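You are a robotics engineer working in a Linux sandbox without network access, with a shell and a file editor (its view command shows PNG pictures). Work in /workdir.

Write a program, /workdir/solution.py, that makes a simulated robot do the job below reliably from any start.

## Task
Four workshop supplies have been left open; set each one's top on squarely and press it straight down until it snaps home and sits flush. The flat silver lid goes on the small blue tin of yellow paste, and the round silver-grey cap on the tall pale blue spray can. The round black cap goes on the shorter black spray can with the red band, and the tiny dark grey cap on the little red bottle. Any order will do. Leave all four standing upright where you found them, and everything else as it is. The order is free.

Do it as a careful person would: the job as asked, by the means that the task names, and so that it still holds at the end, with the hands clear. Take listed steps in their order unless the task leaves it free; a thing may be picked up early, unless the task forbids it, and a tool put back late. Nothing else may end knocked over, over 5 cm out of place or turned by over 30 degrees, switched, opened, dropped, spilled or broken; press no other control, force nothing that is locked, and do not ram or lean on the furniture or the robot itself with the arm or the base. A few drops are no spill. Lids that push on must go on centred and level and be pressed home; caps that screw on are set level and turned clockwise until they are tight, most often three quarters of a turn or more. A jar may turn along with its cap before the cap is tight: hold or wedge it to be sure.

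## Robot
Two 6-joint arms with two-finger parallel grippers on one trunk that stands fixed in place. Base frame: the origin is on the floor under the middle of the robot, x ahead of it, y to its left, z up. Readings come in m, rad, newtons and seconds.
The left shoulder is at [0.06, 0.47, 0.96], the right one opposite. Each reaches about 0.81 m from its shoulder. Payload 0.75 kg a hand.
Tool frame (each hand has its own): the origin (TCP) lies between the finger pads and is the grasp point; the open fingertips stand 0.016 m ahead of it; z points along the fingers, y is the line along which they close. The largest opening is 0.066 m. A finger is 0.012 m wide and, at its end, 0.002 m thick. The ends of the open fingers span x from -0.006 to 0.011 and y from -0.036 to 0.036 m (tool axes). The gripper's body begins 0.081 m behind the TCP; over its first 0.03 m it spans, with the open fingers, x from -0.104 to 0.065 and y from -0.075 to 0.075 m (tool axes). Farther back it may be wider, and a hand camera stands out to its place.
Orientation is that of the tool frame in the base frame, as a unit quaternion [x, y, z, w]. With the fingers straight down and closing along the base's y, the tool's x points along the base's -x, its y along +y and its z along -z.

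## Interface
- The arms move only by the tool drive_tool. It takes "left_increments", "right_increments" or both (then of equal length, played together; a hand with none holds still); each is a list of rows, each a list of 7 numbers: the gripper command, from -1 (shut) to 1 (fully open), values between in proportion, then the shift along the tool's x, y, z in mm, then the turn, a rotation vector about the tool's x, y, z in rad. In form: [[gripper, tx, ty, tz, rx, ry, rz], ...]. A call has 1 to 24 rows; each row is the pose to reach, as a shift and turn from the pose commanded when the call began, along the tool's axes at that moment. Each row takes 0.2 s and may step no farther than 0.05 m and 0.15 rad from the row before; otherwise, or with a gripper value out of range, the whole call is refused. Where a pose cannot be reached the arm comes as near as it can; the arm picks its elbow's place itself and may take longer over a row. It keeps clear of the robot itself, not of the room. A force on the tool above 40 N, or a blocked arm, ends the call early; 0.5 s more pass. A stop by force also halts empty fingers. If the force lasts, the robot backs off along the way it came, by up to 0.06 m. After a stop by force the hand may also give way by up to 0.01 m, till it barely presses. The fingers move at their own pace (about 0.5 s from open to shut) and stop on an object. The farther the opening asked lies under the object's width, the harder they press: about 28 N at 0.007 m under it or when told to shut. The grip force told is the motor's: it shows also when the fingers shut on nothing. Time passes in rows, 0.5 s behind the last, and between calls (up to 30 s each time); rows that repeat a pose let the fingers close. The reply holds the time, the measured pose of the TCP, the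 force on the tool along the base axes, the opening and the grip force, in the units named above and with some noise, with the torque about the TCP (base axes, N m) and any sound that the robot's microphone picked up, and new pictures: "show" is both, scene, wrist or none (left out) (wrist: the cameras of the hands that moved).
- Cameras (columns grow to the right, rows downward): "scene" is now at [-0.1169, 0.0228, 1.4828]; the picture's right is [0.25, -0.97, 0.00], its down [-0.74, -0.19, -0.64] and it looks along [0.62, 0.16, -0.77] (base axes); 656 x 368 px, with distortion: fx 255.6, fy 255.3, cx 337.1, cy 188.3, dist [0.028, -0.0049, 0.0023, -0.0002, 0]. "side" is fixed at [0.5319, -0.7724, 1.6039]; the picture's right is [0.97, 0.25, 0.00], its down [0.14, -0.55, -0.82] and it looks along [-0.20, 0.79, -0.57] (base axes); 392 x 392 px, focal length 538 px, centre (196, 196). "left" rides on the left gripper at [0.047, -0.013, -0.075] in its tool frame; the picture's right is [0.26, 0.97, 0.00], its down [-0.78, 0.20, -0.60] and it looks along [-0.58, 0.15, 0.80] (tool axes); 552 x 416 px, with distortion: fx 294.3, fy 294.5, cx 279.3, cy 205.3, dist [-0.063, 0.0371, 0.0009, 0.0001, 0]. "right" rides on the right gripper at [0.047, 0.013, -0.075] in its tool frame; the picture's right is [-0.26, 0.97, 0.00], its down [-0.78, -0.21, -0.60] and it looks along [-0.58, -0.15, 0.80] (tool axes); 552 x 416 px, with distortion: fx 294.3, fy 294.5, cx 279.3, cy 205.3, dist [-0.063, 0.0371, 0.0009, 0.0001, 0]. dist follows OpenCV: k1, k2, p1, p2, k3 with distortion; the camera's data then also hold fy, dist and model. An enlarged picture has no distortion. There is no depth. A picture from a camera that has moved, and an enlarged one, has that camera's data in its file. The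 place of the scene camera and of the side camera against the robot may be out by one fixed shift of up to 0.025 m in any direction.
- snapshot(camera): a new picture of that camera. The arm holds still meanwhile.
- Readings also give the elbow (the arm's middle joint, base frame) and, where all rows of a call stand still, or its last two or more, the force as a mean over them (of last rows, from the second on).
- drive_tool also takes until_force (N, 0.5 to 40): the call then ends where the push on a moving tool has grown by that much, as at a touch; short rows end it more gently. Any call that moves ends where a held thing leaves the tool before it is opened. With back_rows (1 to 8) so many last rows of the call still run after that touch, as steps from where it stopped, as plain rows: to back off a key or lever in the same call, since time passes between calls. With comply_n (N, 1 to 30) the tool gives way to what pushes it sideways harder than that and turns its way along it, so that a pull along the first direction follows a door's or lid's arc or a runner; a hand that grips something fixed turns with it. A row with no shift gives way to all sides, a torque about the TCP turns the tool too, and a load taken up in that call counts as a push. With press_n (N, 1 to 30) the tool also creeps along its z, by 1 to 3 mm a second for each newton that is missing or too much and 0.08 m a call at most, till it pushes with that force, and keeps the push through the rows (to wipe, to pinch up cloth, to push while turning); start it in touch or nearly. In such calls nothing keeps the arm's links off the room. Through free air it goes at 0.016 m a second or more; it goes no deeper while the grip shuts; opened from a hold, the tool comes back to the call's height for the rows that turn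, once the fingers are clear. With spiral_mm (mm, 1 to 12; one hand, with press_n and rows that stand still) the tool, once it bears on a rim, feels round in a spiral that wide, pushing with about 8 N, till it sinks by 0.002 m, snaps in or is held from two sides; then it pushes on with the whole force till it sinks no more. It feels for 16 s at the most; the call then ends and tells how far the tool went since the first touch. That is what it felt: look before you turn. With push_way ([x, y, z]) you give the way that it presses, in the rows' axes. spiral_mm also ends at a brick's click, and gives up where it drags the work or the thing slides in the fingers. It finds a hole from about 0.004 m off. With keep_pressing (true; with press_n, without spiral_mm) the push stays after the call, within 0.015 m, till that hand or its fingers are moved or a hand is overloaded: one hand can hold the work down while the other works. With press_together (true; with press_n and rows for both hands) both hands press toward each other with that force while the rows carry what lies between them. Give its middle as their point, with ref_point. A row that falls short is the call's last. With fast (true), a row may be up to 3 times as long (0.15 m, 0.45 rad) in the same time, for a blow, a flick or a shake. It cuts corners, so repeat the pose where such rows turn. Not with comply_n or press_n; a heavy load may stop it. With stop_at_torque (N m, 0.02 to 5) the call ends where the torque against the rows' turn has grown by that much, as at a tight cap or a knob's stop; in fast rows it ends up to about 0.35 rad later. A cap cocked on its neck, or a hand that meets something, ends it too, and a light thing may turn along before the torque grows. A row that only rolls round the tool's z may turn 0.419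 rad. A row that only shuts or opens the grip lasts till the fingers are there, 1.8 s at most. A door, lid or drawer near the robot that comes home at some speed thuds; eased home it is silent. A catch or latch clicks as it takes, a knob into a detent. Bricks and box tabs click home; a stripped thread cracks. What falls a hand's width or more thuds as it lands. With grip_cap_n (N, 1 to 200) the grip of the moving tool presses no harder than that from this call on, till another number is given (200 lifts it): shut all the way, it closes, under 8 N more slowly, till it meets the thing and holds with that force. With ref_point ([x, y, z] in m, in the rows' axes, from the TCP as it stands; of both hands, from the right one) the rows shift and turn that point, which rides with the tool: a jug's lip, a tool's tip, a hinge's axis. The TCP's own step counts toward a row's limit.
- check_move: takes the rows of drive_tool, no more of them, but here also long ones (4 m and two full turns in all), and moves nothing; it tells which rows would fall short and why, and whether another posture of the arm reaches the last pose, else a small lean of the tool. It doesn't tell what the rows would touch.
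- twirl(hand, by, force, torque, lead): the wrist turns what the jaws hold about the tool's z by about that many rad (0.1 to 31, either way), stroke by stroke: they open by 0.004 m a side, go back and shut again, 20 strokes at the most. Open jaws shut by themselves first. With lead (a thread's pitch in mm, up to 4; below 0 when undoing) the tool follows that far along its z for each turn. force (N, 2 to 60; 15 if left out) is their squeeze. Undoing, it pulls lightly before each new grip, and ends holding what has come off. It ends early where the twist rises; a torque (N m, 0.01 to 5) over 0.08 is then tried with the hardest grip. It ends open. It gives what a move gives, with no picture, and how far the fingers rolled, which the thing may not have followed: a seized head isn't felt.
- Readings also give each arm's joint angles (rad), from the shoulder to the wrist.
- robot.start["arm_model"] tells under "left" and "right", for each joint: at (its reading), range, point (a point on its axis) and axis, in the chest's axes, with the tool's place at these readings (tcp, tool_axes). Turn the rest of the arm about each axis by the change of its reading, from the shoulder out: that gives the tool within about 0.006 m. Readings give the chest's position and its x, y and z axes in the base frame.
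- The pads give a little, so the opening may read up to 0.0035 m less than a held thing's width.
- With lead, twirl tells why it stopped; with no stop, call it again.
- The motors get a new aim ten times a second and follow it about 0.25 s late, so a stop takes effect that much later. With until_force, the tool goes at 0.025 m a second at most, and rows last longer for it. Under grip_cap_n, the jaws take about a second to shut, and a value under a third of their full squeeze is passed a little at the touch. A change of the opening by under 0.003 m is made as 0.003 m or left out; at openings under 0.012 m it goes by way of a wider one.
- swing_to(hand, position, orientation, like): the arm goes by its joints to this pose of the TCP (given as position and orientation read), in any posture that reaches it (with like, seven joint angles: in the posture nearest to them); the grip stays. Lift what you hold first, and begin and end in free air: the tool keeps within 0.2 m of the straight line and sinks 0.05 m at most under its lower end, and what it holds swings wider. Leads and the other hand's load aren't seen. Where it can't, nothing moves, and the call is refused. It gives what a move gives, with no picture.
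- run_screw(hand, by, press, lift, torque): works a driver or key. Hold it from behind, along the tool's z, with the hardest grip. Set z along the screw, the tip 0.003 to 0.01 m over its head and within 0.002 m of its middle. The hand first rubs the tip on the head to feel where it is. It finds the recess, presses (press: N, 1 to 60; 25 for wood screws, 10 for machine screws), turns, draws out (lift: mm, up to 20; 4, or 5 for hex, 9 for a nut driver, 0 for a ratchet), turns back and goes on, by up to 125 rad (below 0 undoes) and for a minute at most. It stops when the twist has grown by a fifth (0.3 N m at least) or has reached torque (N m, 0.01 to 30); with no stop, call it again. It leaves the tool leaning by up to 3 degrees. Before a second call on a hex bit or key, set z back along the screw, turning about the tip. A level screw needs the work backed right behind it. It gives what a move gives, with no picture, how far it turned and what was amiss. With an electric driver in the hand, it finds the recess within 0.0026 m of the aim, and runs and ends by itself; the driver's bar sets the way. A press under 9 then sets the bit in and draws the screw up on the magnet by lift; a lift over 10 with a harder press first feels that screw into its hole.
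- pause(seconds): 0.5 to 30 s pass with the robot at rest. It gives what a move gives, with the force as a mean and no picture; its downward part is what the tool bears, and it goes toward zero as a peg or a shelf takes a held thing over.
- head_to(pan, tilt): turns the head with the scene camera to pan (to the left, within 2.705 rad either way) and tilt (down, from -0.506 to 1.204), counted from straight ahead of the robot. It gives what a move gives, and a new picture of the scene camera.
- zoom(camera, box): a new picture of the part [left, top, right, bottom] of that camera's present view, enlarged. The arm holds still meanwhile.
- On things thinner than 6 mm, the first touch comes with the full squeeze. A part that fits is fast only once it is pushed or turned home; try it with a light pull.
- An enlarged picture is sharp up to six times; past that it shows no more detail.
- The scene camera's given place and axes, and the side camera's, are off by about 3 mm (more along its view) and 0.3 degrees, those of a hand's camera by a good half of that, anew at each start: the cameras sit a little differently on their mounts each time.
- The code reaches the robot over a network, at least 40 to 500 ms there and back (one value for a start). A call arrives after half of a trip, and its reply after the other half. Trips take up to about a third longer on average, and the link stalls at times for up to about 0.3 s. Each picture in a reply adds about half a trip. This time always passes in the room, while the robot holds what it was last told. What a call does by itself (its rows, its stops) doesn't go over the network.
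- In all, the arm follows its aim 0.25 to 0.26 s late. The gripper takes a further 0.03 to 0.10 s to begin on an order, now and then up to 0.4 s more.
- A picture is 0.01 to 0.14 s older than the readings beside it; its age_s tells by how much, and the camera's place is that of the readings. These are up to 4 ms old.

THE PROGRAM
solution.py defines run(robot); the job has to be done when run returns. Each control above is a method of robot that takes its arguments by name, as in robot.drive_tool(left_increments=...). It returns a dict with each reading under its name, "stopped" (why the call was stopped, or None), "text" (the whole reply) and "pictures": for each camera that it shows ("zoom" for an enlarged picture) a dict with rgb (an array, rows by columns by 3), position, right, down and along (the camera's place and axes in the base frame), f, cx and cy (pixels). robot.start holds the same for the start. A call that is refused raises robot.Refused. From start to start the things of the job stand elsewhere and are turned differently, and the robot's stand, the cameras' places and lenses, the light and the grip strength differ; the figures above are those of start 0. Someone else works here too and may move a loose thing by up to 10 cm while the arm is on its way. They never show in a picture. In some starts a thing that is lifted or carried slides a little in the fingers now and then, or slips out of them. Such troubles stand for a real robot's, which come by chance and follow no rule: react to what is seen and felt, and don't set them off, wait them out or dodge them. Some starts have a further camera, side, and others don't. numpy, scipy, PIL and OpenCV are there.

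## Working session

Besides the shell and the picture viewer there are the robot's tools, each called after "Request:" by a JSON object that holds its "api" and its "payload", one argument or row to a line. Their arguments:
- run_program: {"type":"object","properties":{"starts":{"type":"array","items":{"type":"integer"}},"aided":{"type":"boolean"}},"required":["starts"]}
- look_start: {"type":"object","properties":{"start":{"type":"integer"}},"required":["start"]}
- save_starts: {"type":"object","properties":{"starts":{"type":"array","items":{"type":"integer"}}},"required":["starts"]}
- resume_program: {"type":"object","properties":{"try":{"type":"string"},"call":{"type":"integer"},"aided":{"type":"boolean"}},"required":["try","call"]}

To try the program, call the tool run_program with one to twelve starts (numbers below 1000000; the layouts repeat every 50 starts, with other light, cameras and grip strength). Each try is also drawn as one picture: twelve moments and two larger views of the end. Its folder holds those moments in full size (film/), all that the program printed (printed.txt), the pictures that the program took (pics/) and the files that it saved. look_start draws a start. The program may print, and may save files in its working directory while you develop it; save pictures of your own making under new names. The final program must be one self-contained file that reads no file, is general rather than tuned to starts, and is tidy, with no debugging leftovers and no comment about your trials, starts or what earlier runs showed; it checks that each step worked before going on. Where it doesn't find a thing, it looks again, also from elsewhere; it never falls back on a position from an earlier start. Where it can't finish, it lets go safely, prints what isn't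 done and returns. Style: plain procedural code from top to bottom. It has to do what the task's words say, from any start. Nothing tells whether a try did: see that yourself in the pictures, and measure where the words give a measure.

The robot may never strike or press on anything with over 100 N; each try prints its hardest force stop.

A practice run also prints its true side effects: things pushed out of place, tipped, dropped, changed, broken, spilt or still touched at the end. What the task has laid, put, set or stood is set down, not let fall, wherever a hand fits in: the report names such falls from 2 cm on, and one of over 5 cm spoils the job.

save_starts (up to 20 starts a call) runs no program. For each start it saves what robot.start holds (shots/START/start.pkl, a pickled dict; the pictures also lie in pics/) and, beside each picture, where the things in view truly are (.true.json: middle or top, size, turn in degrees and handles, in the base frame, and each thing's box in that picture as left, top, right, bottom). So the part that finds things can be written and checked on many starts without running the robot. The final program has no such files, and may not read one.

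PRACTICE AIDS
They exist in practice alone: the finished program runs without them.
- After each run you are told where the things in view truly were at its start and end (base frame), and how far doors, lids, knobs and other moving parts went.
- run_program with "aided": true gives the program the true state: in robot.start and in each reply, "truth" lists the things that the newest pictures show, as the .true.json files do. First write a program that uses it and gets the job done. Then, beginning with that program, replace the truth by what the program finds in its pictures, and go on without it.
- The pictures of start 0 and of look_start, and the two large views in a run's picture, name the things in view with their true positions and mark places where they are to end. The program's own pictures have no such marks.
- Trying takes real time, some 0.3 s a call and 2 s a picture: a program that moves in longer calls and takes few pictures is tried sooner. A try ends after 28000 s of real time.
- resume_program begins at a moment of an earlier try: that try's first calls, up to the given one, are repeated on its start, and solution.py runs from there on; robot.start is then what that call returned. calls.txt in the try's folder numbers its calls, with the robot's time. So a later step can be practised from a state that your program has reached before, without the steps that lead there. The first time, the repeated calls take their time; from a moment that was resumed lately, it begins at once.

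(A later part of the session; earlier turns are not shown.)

```bash
cd /workdir && ls && wc -l src/*.py && cat src/p1_geom.py src/p2_calib.py
```

```text
__pycache__
cal6.pkl
core.py
dev.py
dev_log.py
dm.py
ed.py
job6.pkl
loc0.pkl
loc6.pkl
mk.py
mont.py
pics
probe1.py
probe2.py
probe3.py
rr.py
runs
shapes_dev.py
shots
solution.py
src
start0
t1.py
t10.py
t11.py
t12.py
t13.py
t14.py
t15.py
t16.py
t17.py
t18.py
t19.py
t2.py
t20.py
t21.py
t22.py
t23.py
t24.py
t25.py
t26.py
t27.py
t28.py
t3.py
t4.py
t5.py
t6.py
t7.py
t8.py
t9.py
tab.py
truth.py
v
viz.py
  195 src/p1_geom.py
  187 src/p2_calib.py
  116 src/p3_shapes.py
  155 src/p4_find.py
  155 src/p5_motion.py
  169 src/p6_plan.py
  233 src/p7_hand.py
  110 src/p8_main.py
 1320 total
import itertools
from types import SimpleNamespace

import cv2
import numpy as np
from numpy.linalg import inv, norm
from scipy.spatial import ConvexHull
from scipy.spatial.transform import Rotation

MM = 0.001
DEG = np.pi / 180
BENCH = 0.9  # height of the bench top; the calibration takes up any difference
UP = np.array([0.0, 0.0, 1.0])
HANDS = ("left", "right")


# ---------------------------------------------------------------- geometry

def unit(v):
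    return v / norm(v, axis=-1, keepdims=True)


def turn(vector):
    return cv2.Rodrigues(np.array(vector, float))[0]


def turn_vector(rotation):
    return Rotation.from_matrix(rotation).as_rotvec()


def pose(rotation, place):
    frame = np.eye(4)
    frame[:3, :3], frame[:3, 3] = rotation, place
    return frame


def nudged(frame, change):
    """The frame shifted by change[:3] and turned about its origin by change[3:]."""
    return pose(turn(change[3:]) @ frame[:3, :3], frame[:3, 3] + change[:3])


def shifted(frame, shift):
    return pose(frame[:3, :3], frame[:3, 3] + shift)


def difference(frame, other):
    """The change that takes other to frame."""
    return np.r_[frame[:3, 3] - other[:3, 3], turn_vector(frame[:3, :3] @ other[:3, :3].T)]


def placed(frame, points):
    return points @ frame[:3, :3].T + frame[:3, 3]


def standing(x, y, yaw=0.0, height=0.0):
    return pose(turn(UP * yaw), (x, y, BENCH + height))


def yaw_of(frame):
    return np.arctan2(frame[1, 0], frame[0, 0])


def upright(frame, rise=0.0, turned=0.0):
    """The level frame straight above this one, turned against it."""
    return pose(turn(UP * (yaw_of(frame) + turned)), frame[:3, 3] + UP * rise)


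def lean(frame):
    return np.arccos(np.clip(frame[2, 2], -1, 1))


def given_camera(picture):
    axes = np.array([picture["right"], picture["down"], picture["along"]]).T
    return pose(turn(turn_vector(axes)), picture["position"])


def project(picture, camera, points):
    seen = (points - camera[:3, 3]) @ camera[:3, :3]
    depth = np.maximum(seen[..., 2], 1e-4)
    x, y = seen[..., 0] / depth, seen[..., 1] / depth
    if "dist" in picture:
        k1, k2, p1, p2, k3 = picture["dist"]
        r2 = np.minimum(x * x + y * y, 3.0)
        gain = 1 + r2 * (k1 + r2 * (k2 + r2 * k3))
        x, y = (x * gain + 2 * p1 * x * y + p2 * (r2 + 2 * x * x),
                y * gain + p1 * (r2 + 2 * y * y) + 2 * p2 * x * y)
    return np.stack([picture["cx"] + picture["f"] * x,
                     picture["cy"] + picture.get("fy", picture["f"]) * y], -1)


def sight_lines(picture):
    """The line of sight of every pixel, in the camera's own axes."""
    rows, columns = picture["rgb"].shape[:2]
    pixels = np.stack(np.meshgrid(np.arange(columns), np.arange(rows)), -1).astype(float)
    lens = np.array([[picture["f"], 0, picture["cx"]],
                     [0, picture.get("fy", picture["f"]), picture["cy"]], [0, 0, 1]])
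    flat = cv2.undistortPoints(pixels.reshape(-1, 1, 2), lens, np.array(picture.get("dist", [0.0] * 5)))
    return np.dstack([flat.reshape(rows, columns, 2), np.ones((rows, columns))])


def on_bench(camera, lines):
    ways = lines @ camera[:3, :3].T
    return camera[:3, 3] + ways * ((BENCH - camera[2, 3]) / np.minimum(ways[..., 2:], -1e-3))


def in_picture(picture, pixels, border=0):
    rows, columns = picture["rgb"].shape[:2]
    return np.all((pixels >= border) & (pixels <= np.array([columns, rows]) - 1 - border), -1)


def sample(image, pixels):
    pixels = pixels.astype(np.float32)
    return cv2.remap(image, pixels[..., 0], pixels[..., 1], cv2.INTER_LINEAR)


def slopes(function, size, step=1e-5):
    """The derivatives at zero of a function of a vector, along a new last axis."""
    here = function(np.zeros(size))
    return np.stack([(function(change * step) - here) / step for change in np.eye(size)], -1)


# ---------------------------------------------------------------- the arms' kinematics

def about_y(angle):
    c, s, o = np.cos(angle), np.sin(angle), np.zeros_like(angle)
    return np.stack([c, o, s, o, o + 1, o, -s, o, c], -1).reshape(np.shape(angle) + (3, 3))


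def about_z(angle):
    c, s, o = np.cos(angle), np.sin(angle), np.zeros_like(angle)
    return np.stack([c, -s, o, s, c, o, o, o, o + 1], -1).reshape(np.shape(angle) + (3, 3))


def describe_arm(start, hand):
    """Link lengths, limits and camera mount of one arm, with its state for the control."""
    model, joints = start["arm_model"][hand], [0, 1, 3, 4, 5, 6]
    chest = np.array(start["chest position"])
    shoulder, elbow, wrist = (chest + model["point"][k] for k in (1, 3, 5))
    tool = pose(turn(turn_vector(np.array(model["tool_axes"]).T)), chest + model["tcp"])
    mirror = np.sign(model["axis"][0][2])
    signs = np.array([mirror, 1, 1, mirror, 1, mirror])
    joint_angles = signs * np.array(model["at"])[joints]
    upper = (elbow - shoulder) @ about_z(joint_angles[0])
    return SimpleNamespace(
        name=hand, shoulder=shoulder, limits=np.array(model["range"])[joints],
        lengths=(norm(upper), norm(wrist - elbow), norm(tool[:3, 3] - wrist)),
        bend=np.arctan2(upper[0], upper[2]) - joint_angles[1],
        mount=inv(tool) @ given_camera(start["pictures"][hand]),
        errors=np.arange(21) + 6 + 21 * HANDS.index(hand),
        aim=None, way=np.array([0, 1.0, 0, 0, 0, 0]), opening=0.066, held=None, calibrated_at=joint_angles)


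def links(arm, q):
    """Elbow, wrist, tool axes and tool point for joint angles of any leading shape."""
    waist = about_z(q[..., 0])
    elbow = arm.shoulder + arm.lengths[0] * (waist @ about_y(q[..., 1] + arm.bend))[..., 2]
    forearm = waist @ about_y(q[..., 1] + q[..., 2])
    wrist = elbow + arm.lengths[1] * forearm[..., 2]
    axes = forearm @ about_z(q[..., 3]) @ about_y(q[..., 4]) @ about_z(q[..., 5])
    return elbow, wrist, axes, wrist + arm.lengths[2] * axes[..., 2]


def forward(arm, q):
    return pose(*links(arm, q)[2:])


def jacobian(arm, q):
    elbow, wrist, axes, tip = links(arm, q)
    across = about_z(q[0])[:, 1]
    hinges = np.array([UP, across, across, unit(wrist - elbow), axes @ about_z(-q[5])[:, 1], axes[:, 2]])
    points = np.array([arm.shoulder, arm.shoulder, elbow, wrist, wrist, wrist])
    return np.vstack([np.cross(hinges, tip - points).T, hinges.T])


def inverse(arm, frames):
    """Joint angles for tool frames of any leading shape; the elbow is straight where out of reach."""
    upper, fore, hand = arm.lengths
    wrist = frames[..., :3, 3] - hand * frames[..., :3, 2] - arm.shoulder
    waist = np.arctan2(wrist[..., 1], wrist[..., 0])
    elbow = np.arccos(np.clip((np.sum(wrist ** 2, -1) - upper ** 2 - fore ** 2) / (2 * upper * fore), -1, 1))
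    slope = (np.arctan2(norm(wrist[..., :2], axis=-1), wrist[..., 2])
             - np.arctan2(fore * np.sin(elbow), upper + fore * np.cos(elbow)))
    rest = np.swapaxes(about_z(waist) @ about_y(slope + elbow), -1, -2) @ frames[..., :3, :3]
    return np.stack([waist, slope - arm.bend, elbow + arm.bend,
                     np.arctan2(rest[..., 1, 2], rest[..., 0, 2]),
                     np.arccos(np.clip(rest[..., 2, 2], -1, 1)),
                     np.arctan2(rest[..., 2, 1], -rest[..., 2, 0])], -1)


def weight_torques(arm, q):
    """About what each joint bears of the arm's own weight (N m)."""
    elbow, wrist, _, tip = links(arm, q)
    out = about_z(q[..., 0])[..., 0]
    upper, fore, hand = (np.sum(link * out, -1) for link in (elbow - arm.shoulder, wrist - elbow, tip - wrist))
    return np.stack([0 * hand, 20 * upper + 12 * fore + 2.5 * hand, 12 * fore + 2.5 * hand, 0 * hand, 2.5 * hand, 0 * hand], -1)


# ---------------------------------------------------------------- calibration
# One Kalman state holds the scene camera's error (6 numbers) and, for each arm, its joints'
# offsets (6), its sag (3), its camera's seat (6) and a rest that drifts as the arm travels (6).
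# It is measured by matching the bench's grain in a hand's picture with the survey picture.

SCENE_SPREAD = [15 * MM] * 3 + [0.35 * DEG] * 3
ARM_SPREAD = ([0.008] * 3 + [0.04] * 3 + [0.001, 0.002, 0.01] + [2 * MM] * 3 + [0.25 * DEG] * 3
              + [2 * MM, 2 * MM, 4 * MM] + [0.1 * DEG] * 3)
DRIFT = np.array([0.4 * MM] * 3 + [0.06 * DEG] * 3)  # for each root of a radian travelled


def bent(arm, errors, q):
    """The angles that the links truly have at these readings."""
    sag = np.zeros(6)
    sag[[1, 2, 4]] = errors[6:9]
    return q + errors[:6] + sag * (weight_torques(arm, q) - (0, 6.0, 3.5, 0, 0, 0))


def tool_error(arm, errors, q):
    """The true tool frame in the axes of the one that is read."""
    return inv(forward(arm, q)) @ nudged(forward(arm, bent(arm, errors, q)), errors[15:])


def joints_for(job, arm, tools):
    """The joint readings at which the tool truly has these frames, of any leading shape."""
    errors, tools = job.errors[arm.errors], np.array(tools)
    tools[..., :3, 3] -= errors[15:18]
    tools[..., :3, :3] = turn(-errors[18:]) @ tools[..., :3, :3]
    q = inverse(arm, tools)
    return 2 * q - bent(arm, errors, q)


def true_tool(job, arm):
    return arm.read @ tool_error(arm, job.errors[arm.errors], arm.q)


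def true_camera(job, picture, errors=None):
    errors = job.errors if errors is None else errors
    arm = picture["arm"]
    if arm is None:
        return nudged(given_camera(picture), errors[:6])
    return picture_tool(picture, errors) @ nudged(np.eye(4), errors[arm.errors][9:15]) @ arm.mount


def picture_tool(picture, errors):
    arm = picture["arm"]
    return given_camera(picture) @ inv(arm.mount) @ tool_error(arm, errors[arm.errors], picture["q"])


def log_grey(picture):
    return np.log(picture["rgb"].astype(np.float32).mean(2) + 5)


def grain(grey, valid, blur):
    weight = valid.astype(np.float32)
    fine, coarse = (cv2.GaussianBlur(grey * weight, (0, 0), s) / (cv2.GaussianBlur(weight, (0, 0), s) + 1e-6)
                    for s in (blur, 5 * blur))
    return np.tanh((fine - coarse) / 0.04) * weight


def match_patches(expected, valid, seen, half, search):
    """Where patches of the expected picture lie in the one seen, and how sharply in each direction."""
    seen = cv2.copyMakeBorder(seen, search, search, search, search, cv2.BORDER_CONSTANT, value=0)
    found = []
    for v in range(half, expected.shape[0] - half, half + 2):
        for u in range(half, expected.shape[1] - half, half + 2):
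            patch = np.s_[v - half:v + half + 1, u - half:u + half + 1]
            if valid[patch].mean() < 0.85:
                continue
            window = seen[v - half:v + half + 1 + 2 * search, u - half:u + half + 1 + 2 * search]
            scores = cv2.matchTemplate(window, expected[patch], cv2.TM_CCOEFF_NORMED)
            _, best, _, (i, j) = cv2.minMaxLoc(scores)
            if best < 0.45 or min(i, j) == 0 or max(i, j) == 2 * search:
                continue
            near = scores[j - 1:j + 2, i - 1:i + 2].astype(float)
            skew = (near[0, 2] + near[2, 0] - near[0, 0] - near[2, 2]) / 4
            curve = np.array([[2 * best - near[1, 0] - near[1, 2], skew], [skew, 2 * best - near[0, 1] - near[2, 1]]])
            sharp, ways = np.linalg.eigh(curve)
            if sharp[0] > 1e-4:
                rest = np.linalg.solve(curve, [near[1, 2] - near[1, 0], near[2, 1] - near[0, 1]]) / 2
                there = np.array([u + i - search, v + j - search]) + np.clip(rest, -1, 1)
                found.append(((u, v), there, (ways * np.sqrt(sharp / sharp[1])).T))
    return [np.array(column) for column in zip(*found)]


def robust_update(misses, slope, spread, tolerance):
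    """Kalman step for pixel misses among which many are wrong: (change, new spread, number that agree)."""
    random, trust = np.random.default_rng(0), inv(spread)
    change, support = None, -1
    for _ in range(250):
        few = random.choice(len(misses), 3, replace=False)
        rows = slope[few].reshape(6, -1)
        guess = spread @ rows.T @ np.linalg.solve(rows @ spread @ rows.T + np.eye(6) * tolerance ** 2, misses[few].ravel())
        score = np.exp(-0.5 * np.sum((misses - slope @ guess) ** 2, 1) / tolerance ** 2).sum() - 0.1 * guess @ trust @ guess
        if change is None or score > support:
            change, support = guess, score
    rows = slope.reshape(2 * len(misses), -1)
    for _ in range(10):
        left = np.sum((misses - slope @ change) ** 2, 1) / tolerance ** 2
        weighted = rows.T * np.repeat(1 / (1 + left) ** 2, 2) / tolerance ** 2
        after = inv(trust + weighted @ rows)
        change = after @ weighted @ misses.ravel()
    return change, after, int(np.sum(left < 2))


def calibrate(job, picture):
    """Refine the calibration by one picture of a hand's camera; False if it shows too little bench."""
    arm, survey = picture["arm"], job.survey
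    drifting = arm.errors[15:]
    job.spread[drifting, drifting] += DRIFT ** 2 * np.abs(picture["q"] - arm.calibrated_at).sum()
    arm.calibrated_at = picture["q"]
    lines, grey, errors = sight_lines(picture), log_grey(picture), job.errors
    for blur, half, search, tolerance in ((1.6, 22, 50, 4.0), (1.1, 16, 8, 1.5), (1.0, 16, 3, 0.8)):
        camera, scene = true_camera(job, picture, errors), true_camera(job, survey, errors)
        spots = on_bench(camera, lines)
        there = project(survey, scene, spots)
        valid = ((sample(survey["bare"], there) > 0.99) & in_picture(survey, there)
                 & (norm(spots - camera[:3, 3], axis=-1) < 5 * (camera[2, 3] - BENCH)))
        matches = match_patches(grain(sample(survey["grey"], there), valid, blur), valid,
                                grain(grey, np.ones_like(valid), blur), half, search)
        if not matches or len(matches[0]) < 12:
            return False
        pixels, seen, sharpness = matches
        scene_lines = (spots[pixels[:, 1], pixels[:, 0]] - scene[:3, 3]) @ scene[:3, :3]

        def expected(change):
            marks = on_bench(true_camera(job, survey, errors + change), scene_lines)
            return np.einsum("nij,nj->ni", sharpness, project(picture, true_camera(job, picture, errors + change), marks) - seen)

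        slope = slopes(expected, len(errors))
        misses = slope @ (errors - job.errors) - expected(0 * errors)
        change, spread, agreeing = robust_update(misses, slope, job.spread, tolerance)
        errors = job.errors + change
    if agreeing < max(15, 0.5 * len(misses)):
        return False
    before, after = true_camera(job, survey), true_camera(job, survey, errors)
    for thing in job.things.values():
        if thing.frame is not None:
            foot = np.r_[thing.frame[:2, 3], BENCH]
            thing.frame = shifted(thing.frame, on_bench(after, placed(inv(before), foot)) - foot)
    job.errors, job.spread = errors, (spread + spread.T) / 2
    return True


# ---------------------------------------------------------------- the survey picture

SURVEY_FOCUS = 1400.0


def stitched(tiles):
    """Enlarged pictures of one view, joined into one."""
    low = np.min([-np.array([t["cx"], t["cy"]]) / t["f"] for t in tiles], 0) * SURVEY_FOCUS
    high = np.max([(np.array(t["rgb"].shape[1::-1]) - 1 - (t["cx"], t["cy"])) / t["f"] for t in tiles], 0) * SURVEY_FOCUS
    size = tuple((high - low).astype(int))
    total, weight = np.zeros(size[::-1] + (3,), np.float32), np.zeros(size[::-1], np.float32)
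    for tile in tiles:
        scale = SURVEY_FOCUS / tile["f"]
        warp = np.array([[scale, 0, -low[0] - scale * tile["cx"]], [0, scale, -low[1] - scale * tile["cy"]]])
        ramps = [np.clip(np.minimum(np.arange(n), np.arange(n)[::-1]) - 2, 0, 30) for n in tile["rgb"].shape[:2]]
        share = cv2.warpAffine(np.outer(*ramps).astype(np.float32), warp, size)
        total += share[..., None] * cv2.warpAffine(tile["rgb"].astype(np.float32), warp, size, flags=cv2.INTER_CUBIC)
        weight += share
    covered = weight > 0
    total[covered] /= weight[covered, None]
    total[~covered] = np.median(total[covered][::50], 0)
    return dict(tiles[0], rgb=np.clip(total + 0.5, 0, 255).astype(np.uint8), covered=covered,
                f=SURVEY_FOCUS, cx=-low[0], cy=-low[1], arm=None)


def bench_colour(job, picture):
    """The bench's colour in a picture: the median over the part of it where the work stands."""
    spots = np.stack(np.meshgrid(np.arange(0.4, 0.7, 0.004), np.arange(-0.45, 0.45, 0.004), [BENCH]), -1).reshape(-1, 3)
    pixels = project(picture, true_camera(job, picture), spots)
    pixels = pixels[in_picture(picture, pixels)].astype(int)
    colours = picture["rgb"][pixels[:, 1], pixels[:, 0]] if len(pixels) > 30 else picture["rgb"].reshape(-1, 3)
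    return np.median(colours, 0).astype(np.float32) + 5


def mark_bare_bench(job, survey):
    """Note which pixels of the survey show the bench top itself."""
    colour = np.log((cv2.medianBlur(survey["rgb"], 9).astype(np.float32) + 5) / bench_colour(job, survey))
    plain = (np.abs(colour.mean(2)) < 0.42) & (np.ptp(colour, axis=2) < 0.2) & survey["covered"]
    _, labels, sizes, _ = cv2.connectedComponentsWithStats(cv2.erode(plain.astype(np.uint8), np.ones((7, 7))))
    survey["bare"] = (labels == 1 + np.argmax(sizes[1:, cv2.CC_STAT_AREA])).astype(np.float32)
    survey["grey"] = log_grey(survey)
```

```bash
cd /workdir && cat src/p3_shapes.py src/p4_find.py
```

```text
# ---------------------------------------------------------------- the things' shapes

def ring(z, half_length, half_width, corner):
    angles = (np.arange(32) + 0.5) * np.pi / 16
    way = np.c_[np.cos(angles), np.sin(angles)]
    return np.c_[corner * way + np.sign(way) * (half_length - corner, half_width - corner), np.full(32, z)]


def solid(points):
    """A convex part from points in mm: its faces' planes, and its edges with the two faces beside each."""
    points = np.unique(np.round(points, 9), axis=0) * MM
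    hull = ConvexHull(points)
    faces = np.c_[np.repeat(np.arange(hull.nsimplex), 3), hull.neighbors.ravel()]
    ends = hull.simplices[:, [[1, 2], [0, 2], [0, 1]]].reshape(-1, 2)
    flatness = np.prod(hull.equations[faces, :3], 1).sum(1)
    real = (faces[:, 0] < faces[:, 1]) & (flatness < 0.99999)
    return SimpleNamespace(points=points, planes=np.unique(np.round(hull.equations, 7), axis=0),
                           edges=points[ends[real]], sides=hull.equations[faces[real]], sharp=flatness[real] < 0.9)


def lathe(*profile):
    return solid(np.vstack([ring(z, radius, radius, radius) for radius, z in profile]))


def rounded_box(length, width, low, high, radius):
    rings = []
    for angle in np.linspace(0, np.pi / 2, 7):
        corner, rise = radius * np.sin(angle), radius * (1 - np.cos(angle))
        rings += [ring(z, length / 2 - radius + corner, width / 2 - radius + corner, corner)
                  for z in (low + rise, high - rise)]
    return solid(np.vstack(rings))


def plate(length, width, low, high):
    return solid(np.vstack([ring(z, length / 2, width / 2, 0) for z in (low, high)]))


# A finger's sections along the tool's z: z, back and front x, inner and outer y from its pad.
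FINGER = np.array([(15.06, -1.19, 9.26, 0.0, 0.2), (-35.0, -18.4, 18.73, 4.6, 24.1), (-70.0, -26.0, 28.0, 7.8, 30.0)])


def finger(side, sections, gap=0.0):
    return solid(np.array([(x, side * (y + gap / 2), z) for z, back, front, inner, outer in sections
                           for x in (back, front) for y in (inner, outer)]))


FINGERS = {side: finger(side, FINGER + (0.6, -0.6, 0.6, -0.5, 1.0)) for side in (-1, 1)}


def parts_at(thing, frame):
    """A cap's skirt shows only once it is off the bench."""
    return thing.lifted if frame[2, 3] > BENCH + 4 * MM else thing.parts


def hidden(eye, points, part):
    """Which points the part hides from the eye, all in the part's own axes."""
    start = part.planes[:, :3] @ eye + part.planes[:, 3] + 0.2 * MM
    rate = (points - eye) @ part.planes[:, :3].T
    crossing = -start / np.where(rate == 0, 1e-12, rate)
    return np.where(rate < 0, crossing, 0).max(1) < np.minimum(np.where(rate >= 0, crossing, 1).min(1), 1)


def outline(picture, camera, thing, frame, blockers, count):
    """Points (in the thing's axes) on its visible edges, with their normals in the picture.

    Count points are spread over those of its edges that lie within the picture."""
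    eye, parts, edges = placed(inv(frame), camera[:3, 3]), parts_at(thing, frame), []
    for part in parts:
        facing = (part.sides @ np.r_[eye, 1] > 0).sum(1)
        edges.append(part.edges[(facing == 1) | (facing == 2) & part.sharp])
    edges = np.vstack(edges)
    reach = np.r_[0, np.cumsum(norm(np.cross(edges[:, 1] - edges[:, 0], unit(edges[:, 0] - eye)), axis=1))]
    index, share = np.divmod(np.interp((np.arange(6 * count) + 0.5) / (6 * count) * reach[-1], reach, np.arange(len(reach))), 1)
    first, last = edges[index.astype(int)].transpose(1, 0, 2)
    points = first + share[:, None] * (last - first)
    pixels = project(picture, camera, placed(frame, points))
    along = project(picture, camera, placed(frame, points + 1e-4 * unit(last - first))) - pixels
    seen = np.flatnonzero(in_picture(picture, pixels, 4) & (norm(along, axis=1) > 0))
    seen = seen[::max(round(len(seen) / count), 1)]
    for part, place in [(part, frame) for part in parts] + blockers:
        seen = seen[~hidden(placed(inv(place), camera[:3, 3]), placed(inv(place) @ frame, points[seen]), part)]
    return points[seen], unit(along[seen][:, ::-1] * (1, -1))


# ---------------------------------------------------------------- fitting shapes to pictures

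def edge_map(picture, blur=0):
    """Edges as vectors at twice their normal's angle; all clear edges count about alike."""
    maps = picture.setdefault("edges", {})
    if not maps:
        smooth = cv2.GaussianBlur(picture["rgb"].astype(np.float32), (0, 0), 1.1)
        dx, dy = cv2.Sobel(smooth, -1, 1, 0), cv2.Sobel(smooth, -1, 0, 1)
        energy = (dx * dx + dy * dy).sum(2)
        level = cv2.GaussianBlur(energy, (0, 0), 3) + 2 * np.median(energy[::4, ::4]) + 10
        maps[0] = np.dstack([(dx * dx - dy * dy).sum(2), 2 * (dx * dy).sum(2)]) / level[..., None]
    if blur not in maps:
        maps[blur] = cv2.GaussianBlur(maps[0], (0, 0), blur) * np.sqrt(1 + blur ** 2)
    return maps[blur]


def edge_strength(edges, pixels, normals):
    doubled = np.stack([normals[..., 0] ** 2 - normals[..., 1] ** 2, 2 * normals[..., 0] * normals[..., 1]], -1)
    return np.sum(sample(edges, pixels) * doubled, -1)


def nearest_edges(picture, pixels, normals, reach):
    """How far along each normal the likeliest edge lies (pixels), and how clear it is (0 to 1)."""
    steps = np.arange(-np.ceil(2 * reach) - 1, np.ceil(2 * reach) + 2)
    profile = edge_strength(edge_map(picture), pixels[:, None] + steps[:, None] * normals[:, None], normals[:, None])
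    before, here, after = profile[:, :-2], profile[:, 1:-1], profile[:, 2:]
    clear = np.clip(here / 1.5, 0, 1) * (here > before) * (here >= after)
    best = np.arange(len(pixels)), np.argmax(clear * np.exp(-0.5 * (steps[1:-1] / reach) ** 2), 1)
    rest = (after - before)[best] / np.maximum(2 * (2 * here - before - after)[best], 1e-6)
    return steps[1:-1][best[1]] + np.clip(rest, -0.5, 0.5), clear[best]


def fit(job, picture, thing, moved, spread, reaches=(8, 5, 3, 2, 1.5, 1.5)):
    """Find the change for which the thing, in the frame moved(change), has its edges on the picture's.

    The spread tells how large each number of the change may be. Returns the change and the share
    of the edges that agree."""
    camera, blockers = true_camera(job, picture), blockers_of(job, picture, thing)
    change, trust = np.zeros(len(spread)), 1 / np.square(spread)
    for reach in reaches:
        points, normals = outline(picture, camera, thing, moved(change), blockers, 300)
        if len(points) < 25:
            return change, 0.0

        def pixels(more):
            return project(picture, camera, placed(moved(change + more), points))

        offsets, clear = nearest_edges(picture, pixels(0), normals, reach)
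        slope, step = slopes(lambda more: np.sum(pixels(more) * normals, 1), len(spread)), 0 * change
        for width in reach * np.array([2, 1, 0.7, 0.6, 0.6]):
            weighted = slope.T * clear / (1 + ((offsets - slope @ step) / width) ** 2) ** 2 / 20
            step = np.linalg.solve(weighted @ slope + np.diag(trust), weighted @ offsets - trust * change)
        change = change + step
    return change, np.mean(clear * np.exp(-0.5 * ((offsets - slope @ step) / 1.2) ** 2))


def fit_standing(job, picture, thing, frame, spread):
    spread = np.r_[spread[:5], spread[5] if thing.yaws > 1 else 1e-5]
    change, support = fit(job, picture, thing, lambda change: nudged(frame, change), spread)
    return nudged(frame, change), support


def pixels_per_metre(job, picture, place):
    return picture["f"] / norm(place - true_camera(job, picture)[:3, 3])


def scan(job, picture, thing, frame, shifts, blockers):
    """How well the thing's outline matches the picture at each shift from the frame."""
    camera = true_camera(job, picture)
    points, normals = outline(picture, camera, thing, frame, blockers, 100)
    if len(points) < 20:
        return np.zeros(len(shifts))
    edges = edge_map(picture, int(np.clip(pixels_per_metre(job, picture, frame[:3, 3]) * 0.8 * MM, 2, 6)))
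    pixels = project(picture, camera, placed(frame, points) + shifts[:, None])
    return np.clip(edge_strength(edges, pixels, normals), -0.5, 2).mean(1)


def grid(reach, step, axes):
    """Shifts of up to reach along the axes that are marked with 1."""
    return np.stack(np.meshgrid(*[np.arange(-reach * used, reach * used + step / 2, step) for used in axes]), -1).reshape(-1, 3)


def seat_camera(job, picture):
    """Refine where a hand's camera sits against the fingers, from their own outline."""
    seat, tool = picture["arm"].errors[9:12], picture_tool(picture, job.errors)
    parts = [finger(side, FINGER[:2], picture["gap"] / MM) for side in (-1, 1)]
    for part in parts:
        at_tip = part.edges[..., 2].max(1) > 0
        part.edges, part.sides, part.sharp = part.edges[at_tip], part.sides[at_tip], False
    fingers, shifts = SimpleNamespace(name="fingers", parts=parts, lifted=parts), grid(7.5 * MM, 0.75 * MM, (1, 1, 1))
    rough = shifts[np.argmax(scan(job, picture, fingers, tool, shifts @ tool[:3, :3].T, []))]
    change, support = fit(job, picture, fingers, lambda change: tool @ pose(np.eye(3), rough + change), np.full(3, 2 * MM))
    job.dbg = rough + change, support  #dev
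    if support > 0.65:
        gain = job.spread[:, seat] @ inv(job.spread[np.ix_(seat, seat)] + np.eye(3) * (0.6 * MM) ** 2)
        job.errors, job.spread = job.errors - gain @ (rough + change), job.spread - gain @ job.spread[seat]


def likeness(job, picture, thing, points):
    """How far the picture has the thing's own colour at these points (0 to 1)."""
    if "tints" not in picture:
        picture["tints"] = np.log((cv2.blur(picture["rgb"], (7, 7)).astype(np.float32) + 5) / bench_colour(job, picture))
    pixels = project(picture, true_camera(job, picture), points)
    red, green, blue = sample(picture["tints"], pixels[None])[0].T
    return in_picture(picture, pixels) * np.clip(0.5 + np.min(thing.tint(red, green, blue), 0) / 0.3, 0, 1)


def swelling(thing, swell):
    """The map that widens and lengthens a thing about its middle, as a squeeze does to a thin cap."""
    return pose(np.diag(1 + swell[[0, 0, 1]]), -UP * swell[1] * thing.height / 2)


def blockers_of(job, picture, thing):
    """The parts that may stand between the camera and the thing, each with its frame."""
    parts = [(part, other.frame @ swelling(other, other.swell)) for other in job.things.values()
             if other is not thing and other.frame is not None for part in other.cover or parts_at(other, other.frame)]
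    if picture["arm"] and thing.name != "fingers":
        tool = picture_tool(picture, job.errors)
        parts += [(FINGERS[side], shifted(tool, tool[:3, 1] * side * picture["gap"] / 2)) for side in (-1, 1)]
    return parts


STANDING_SPREAD = np.array([10 * MM, 10 * MM, 1 * MM, 0.1 * DEG, 0.1 * DEG, 10 * DEG])


def search(job, picture, thing, low, high):
    """The best place for the thing, standing at its level over the bench, within a rectangle: (frame, score from 0 to 1)."""
    blockers, found, cell = blockers_of(job, picture, thing), [], 50 * MM
    for x, y in itertools.product(np.arange(low[0], high[0], cell), np.arange(low[1], high[1], cell)):
        spots = np.stack(np.meshgrid(np.arange(x, min(x + cell, high[0]), 1.5 * MM),
                                     np.arange(y, min(y + cell, high[1]), 1.5 * MM), BENCH + thing.level), -1).reshape(-1, 3)
        spots = spots[np.mean([likeness(job, picture, thing, spots + point) for point in thing.swatch[::7]], 0) > 0.4]
        if len(spots):
            frames = [standing(*spots.mean(0)[:2], yaw, thing.level) for yaw in np.arange(thing.yaws) * np.pi / thing.yaws]
            scores = np.array([scan(job, picture, thing, frame, spots - frame[:3, 3], blockers) for frame in frames])
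            yaw, spot = np.unravel_index(scores.argmax(), scores.shape)
            found.append((scores.max(), pose(frames[yaw][:3, :3], spots[spot])))
    best, camera = (None, 0.0), true_camera(job, picture)
    for _, frame in sorted(found, key=lambda entry: -entry[0])[:8]:
        frame, score = fit_standing(job, picture, thing, frame, STANDING_SPREAD)
        visible, whole = (len(outline(picture, camera, thing, frame, parts, 100)[0]) for parts in (blockers, []))
        score *= np.sqrt(visible / max(whole, 40)) * likeness(job, picture, thing, placed(frame, thing.swatch)).mean()
        if score > best[1]:
            best = frame, score
    return best


def describe_things():
    """The four supplies and their tops, large ones first; lengths in mm.

    A tint lists what is positive where a picture has the thing's colour, from the logarithms
    of red, green and blue against the bench's."""
    def thing(name, parts, bulk, yaws, least_score, swatch_height, tint, lifted=None, cover=None):
        size = np.vstack([part.points for part in parts]).max(0)
        swatch = np.vstack([ring(swatch_height * MM, 1, 1, 1)[::2] * (*share * size[:2], 1) for share in (0.8, 0.5)])
        return name, SimpleNamespace(name=name, parts=parts, lifted=lifted or parts, cover=cover, bulk=np.array(bulk) * MM, height=bulk[-1][1] * MM,
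                                     yaws=yaws, least_score=least_score, swatch=swatch, tint=tint,
                                     frame=None, level=0.0, swell=np.zeros(2))

    def button(top):
        return lathe((7.4, top - 11.3), (7.4, top - 1), (6.4, top))

    things = dict([
        thing("blue can", [lathe((32, 0), (32, 153.4)), lathe((32, 153.4), (32, 156), (25.8, 166), (16.4, 174)),
                           lathe((16.4, 174), (16.4, 177)), button(192)], [(32, 163), (20, 177), (8, 192)],
              1, 0.47, 120, lambda r, g, b: (g - 0.35, b - r + 0.25)),
        thing("black can", [lathe((25, 0), (25, 123.8), (21.1, 125.9)), lathe((21.1, 125.9), (16.1, 144)), button(159)],
              [(25, 126), (19, 144), (8, 159)], 1, 0.46, 90, lambda r, g, b: (0.45 - np.minimum(r, g),)),
        thing("tin", [plate(56, 32, 16.85, 16.9)], [(35, 17)], 30, 0.8, 17, lambda r, g, b: (g - 0.4, g - b - 0.25)),
        thing("bottle", [rounded_box(22, 16, 0, 40.2, 5), lathe((3.55, 40.2), (1.3, 50))], [(12, 40), (4, 50)],
              10, 0.57, 36, lambda r, g, b: (r - 0.3, r - g - 0.1)),
        thing("silver cap", [lathe((25, 0), (25, 35), (22, 38))], [(25, 38)], 1, 0.52, 38, lambda r, g, b: (g - 0.2,),
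              [lathe((25, -5.25), (25, 35), (22, 38))]),
        thing("black cap", [lathe((23, 0), (23, 35), (20.1, 38))], [(23, 38)], 1, 0.52, 38, lambda r, g, b: (0.25 - g,),
              [lathe((23, -4.55), (23, 35), (20.1, 38))]),
        thing("lid", [plate(64.8, 40.8, 4.3, 4.35)], [(37, 5)], 30, 0.78, 5, lambda r, g, b: (g - 0.35, 0.4 - np.abs(r - b)),
              cover=[plate(67, 43, -0.5, 5)]),
        thing("tiny cap", [lathe((8, 0), (7, 14))], [(8, 14)],
              1, 0.6, 14, lambda r, g, b: (0.75 - g, g + 0.15, 0.4 - np.abs(r - b)))])
    for name, base, seat, shoulder, width, hover, tip_height, pitch, soft in (
            ("lid", "tin", 17.5, 0, 42, 28, 1.1, 15, False), ("tiny cap", "bottle", 40, 40.2, 15.6, 15, 5.5, 15, False),
            ("black cap", "black can", 139, 125, 46, 10, 18, 30, True), ("silver cap", "blue can", 172, 167, 50, 10, 18, 30, True)):
        vars(things[name]).update(base=things[base], seat=seat * MM, shoulder=shoulder * MM, width=width * MM, hover=hover * MM,
                                  tip_height=tip_height * MM, pitch=pitch * DEG, soft=soft, done=False, tries=0)
    return things
```

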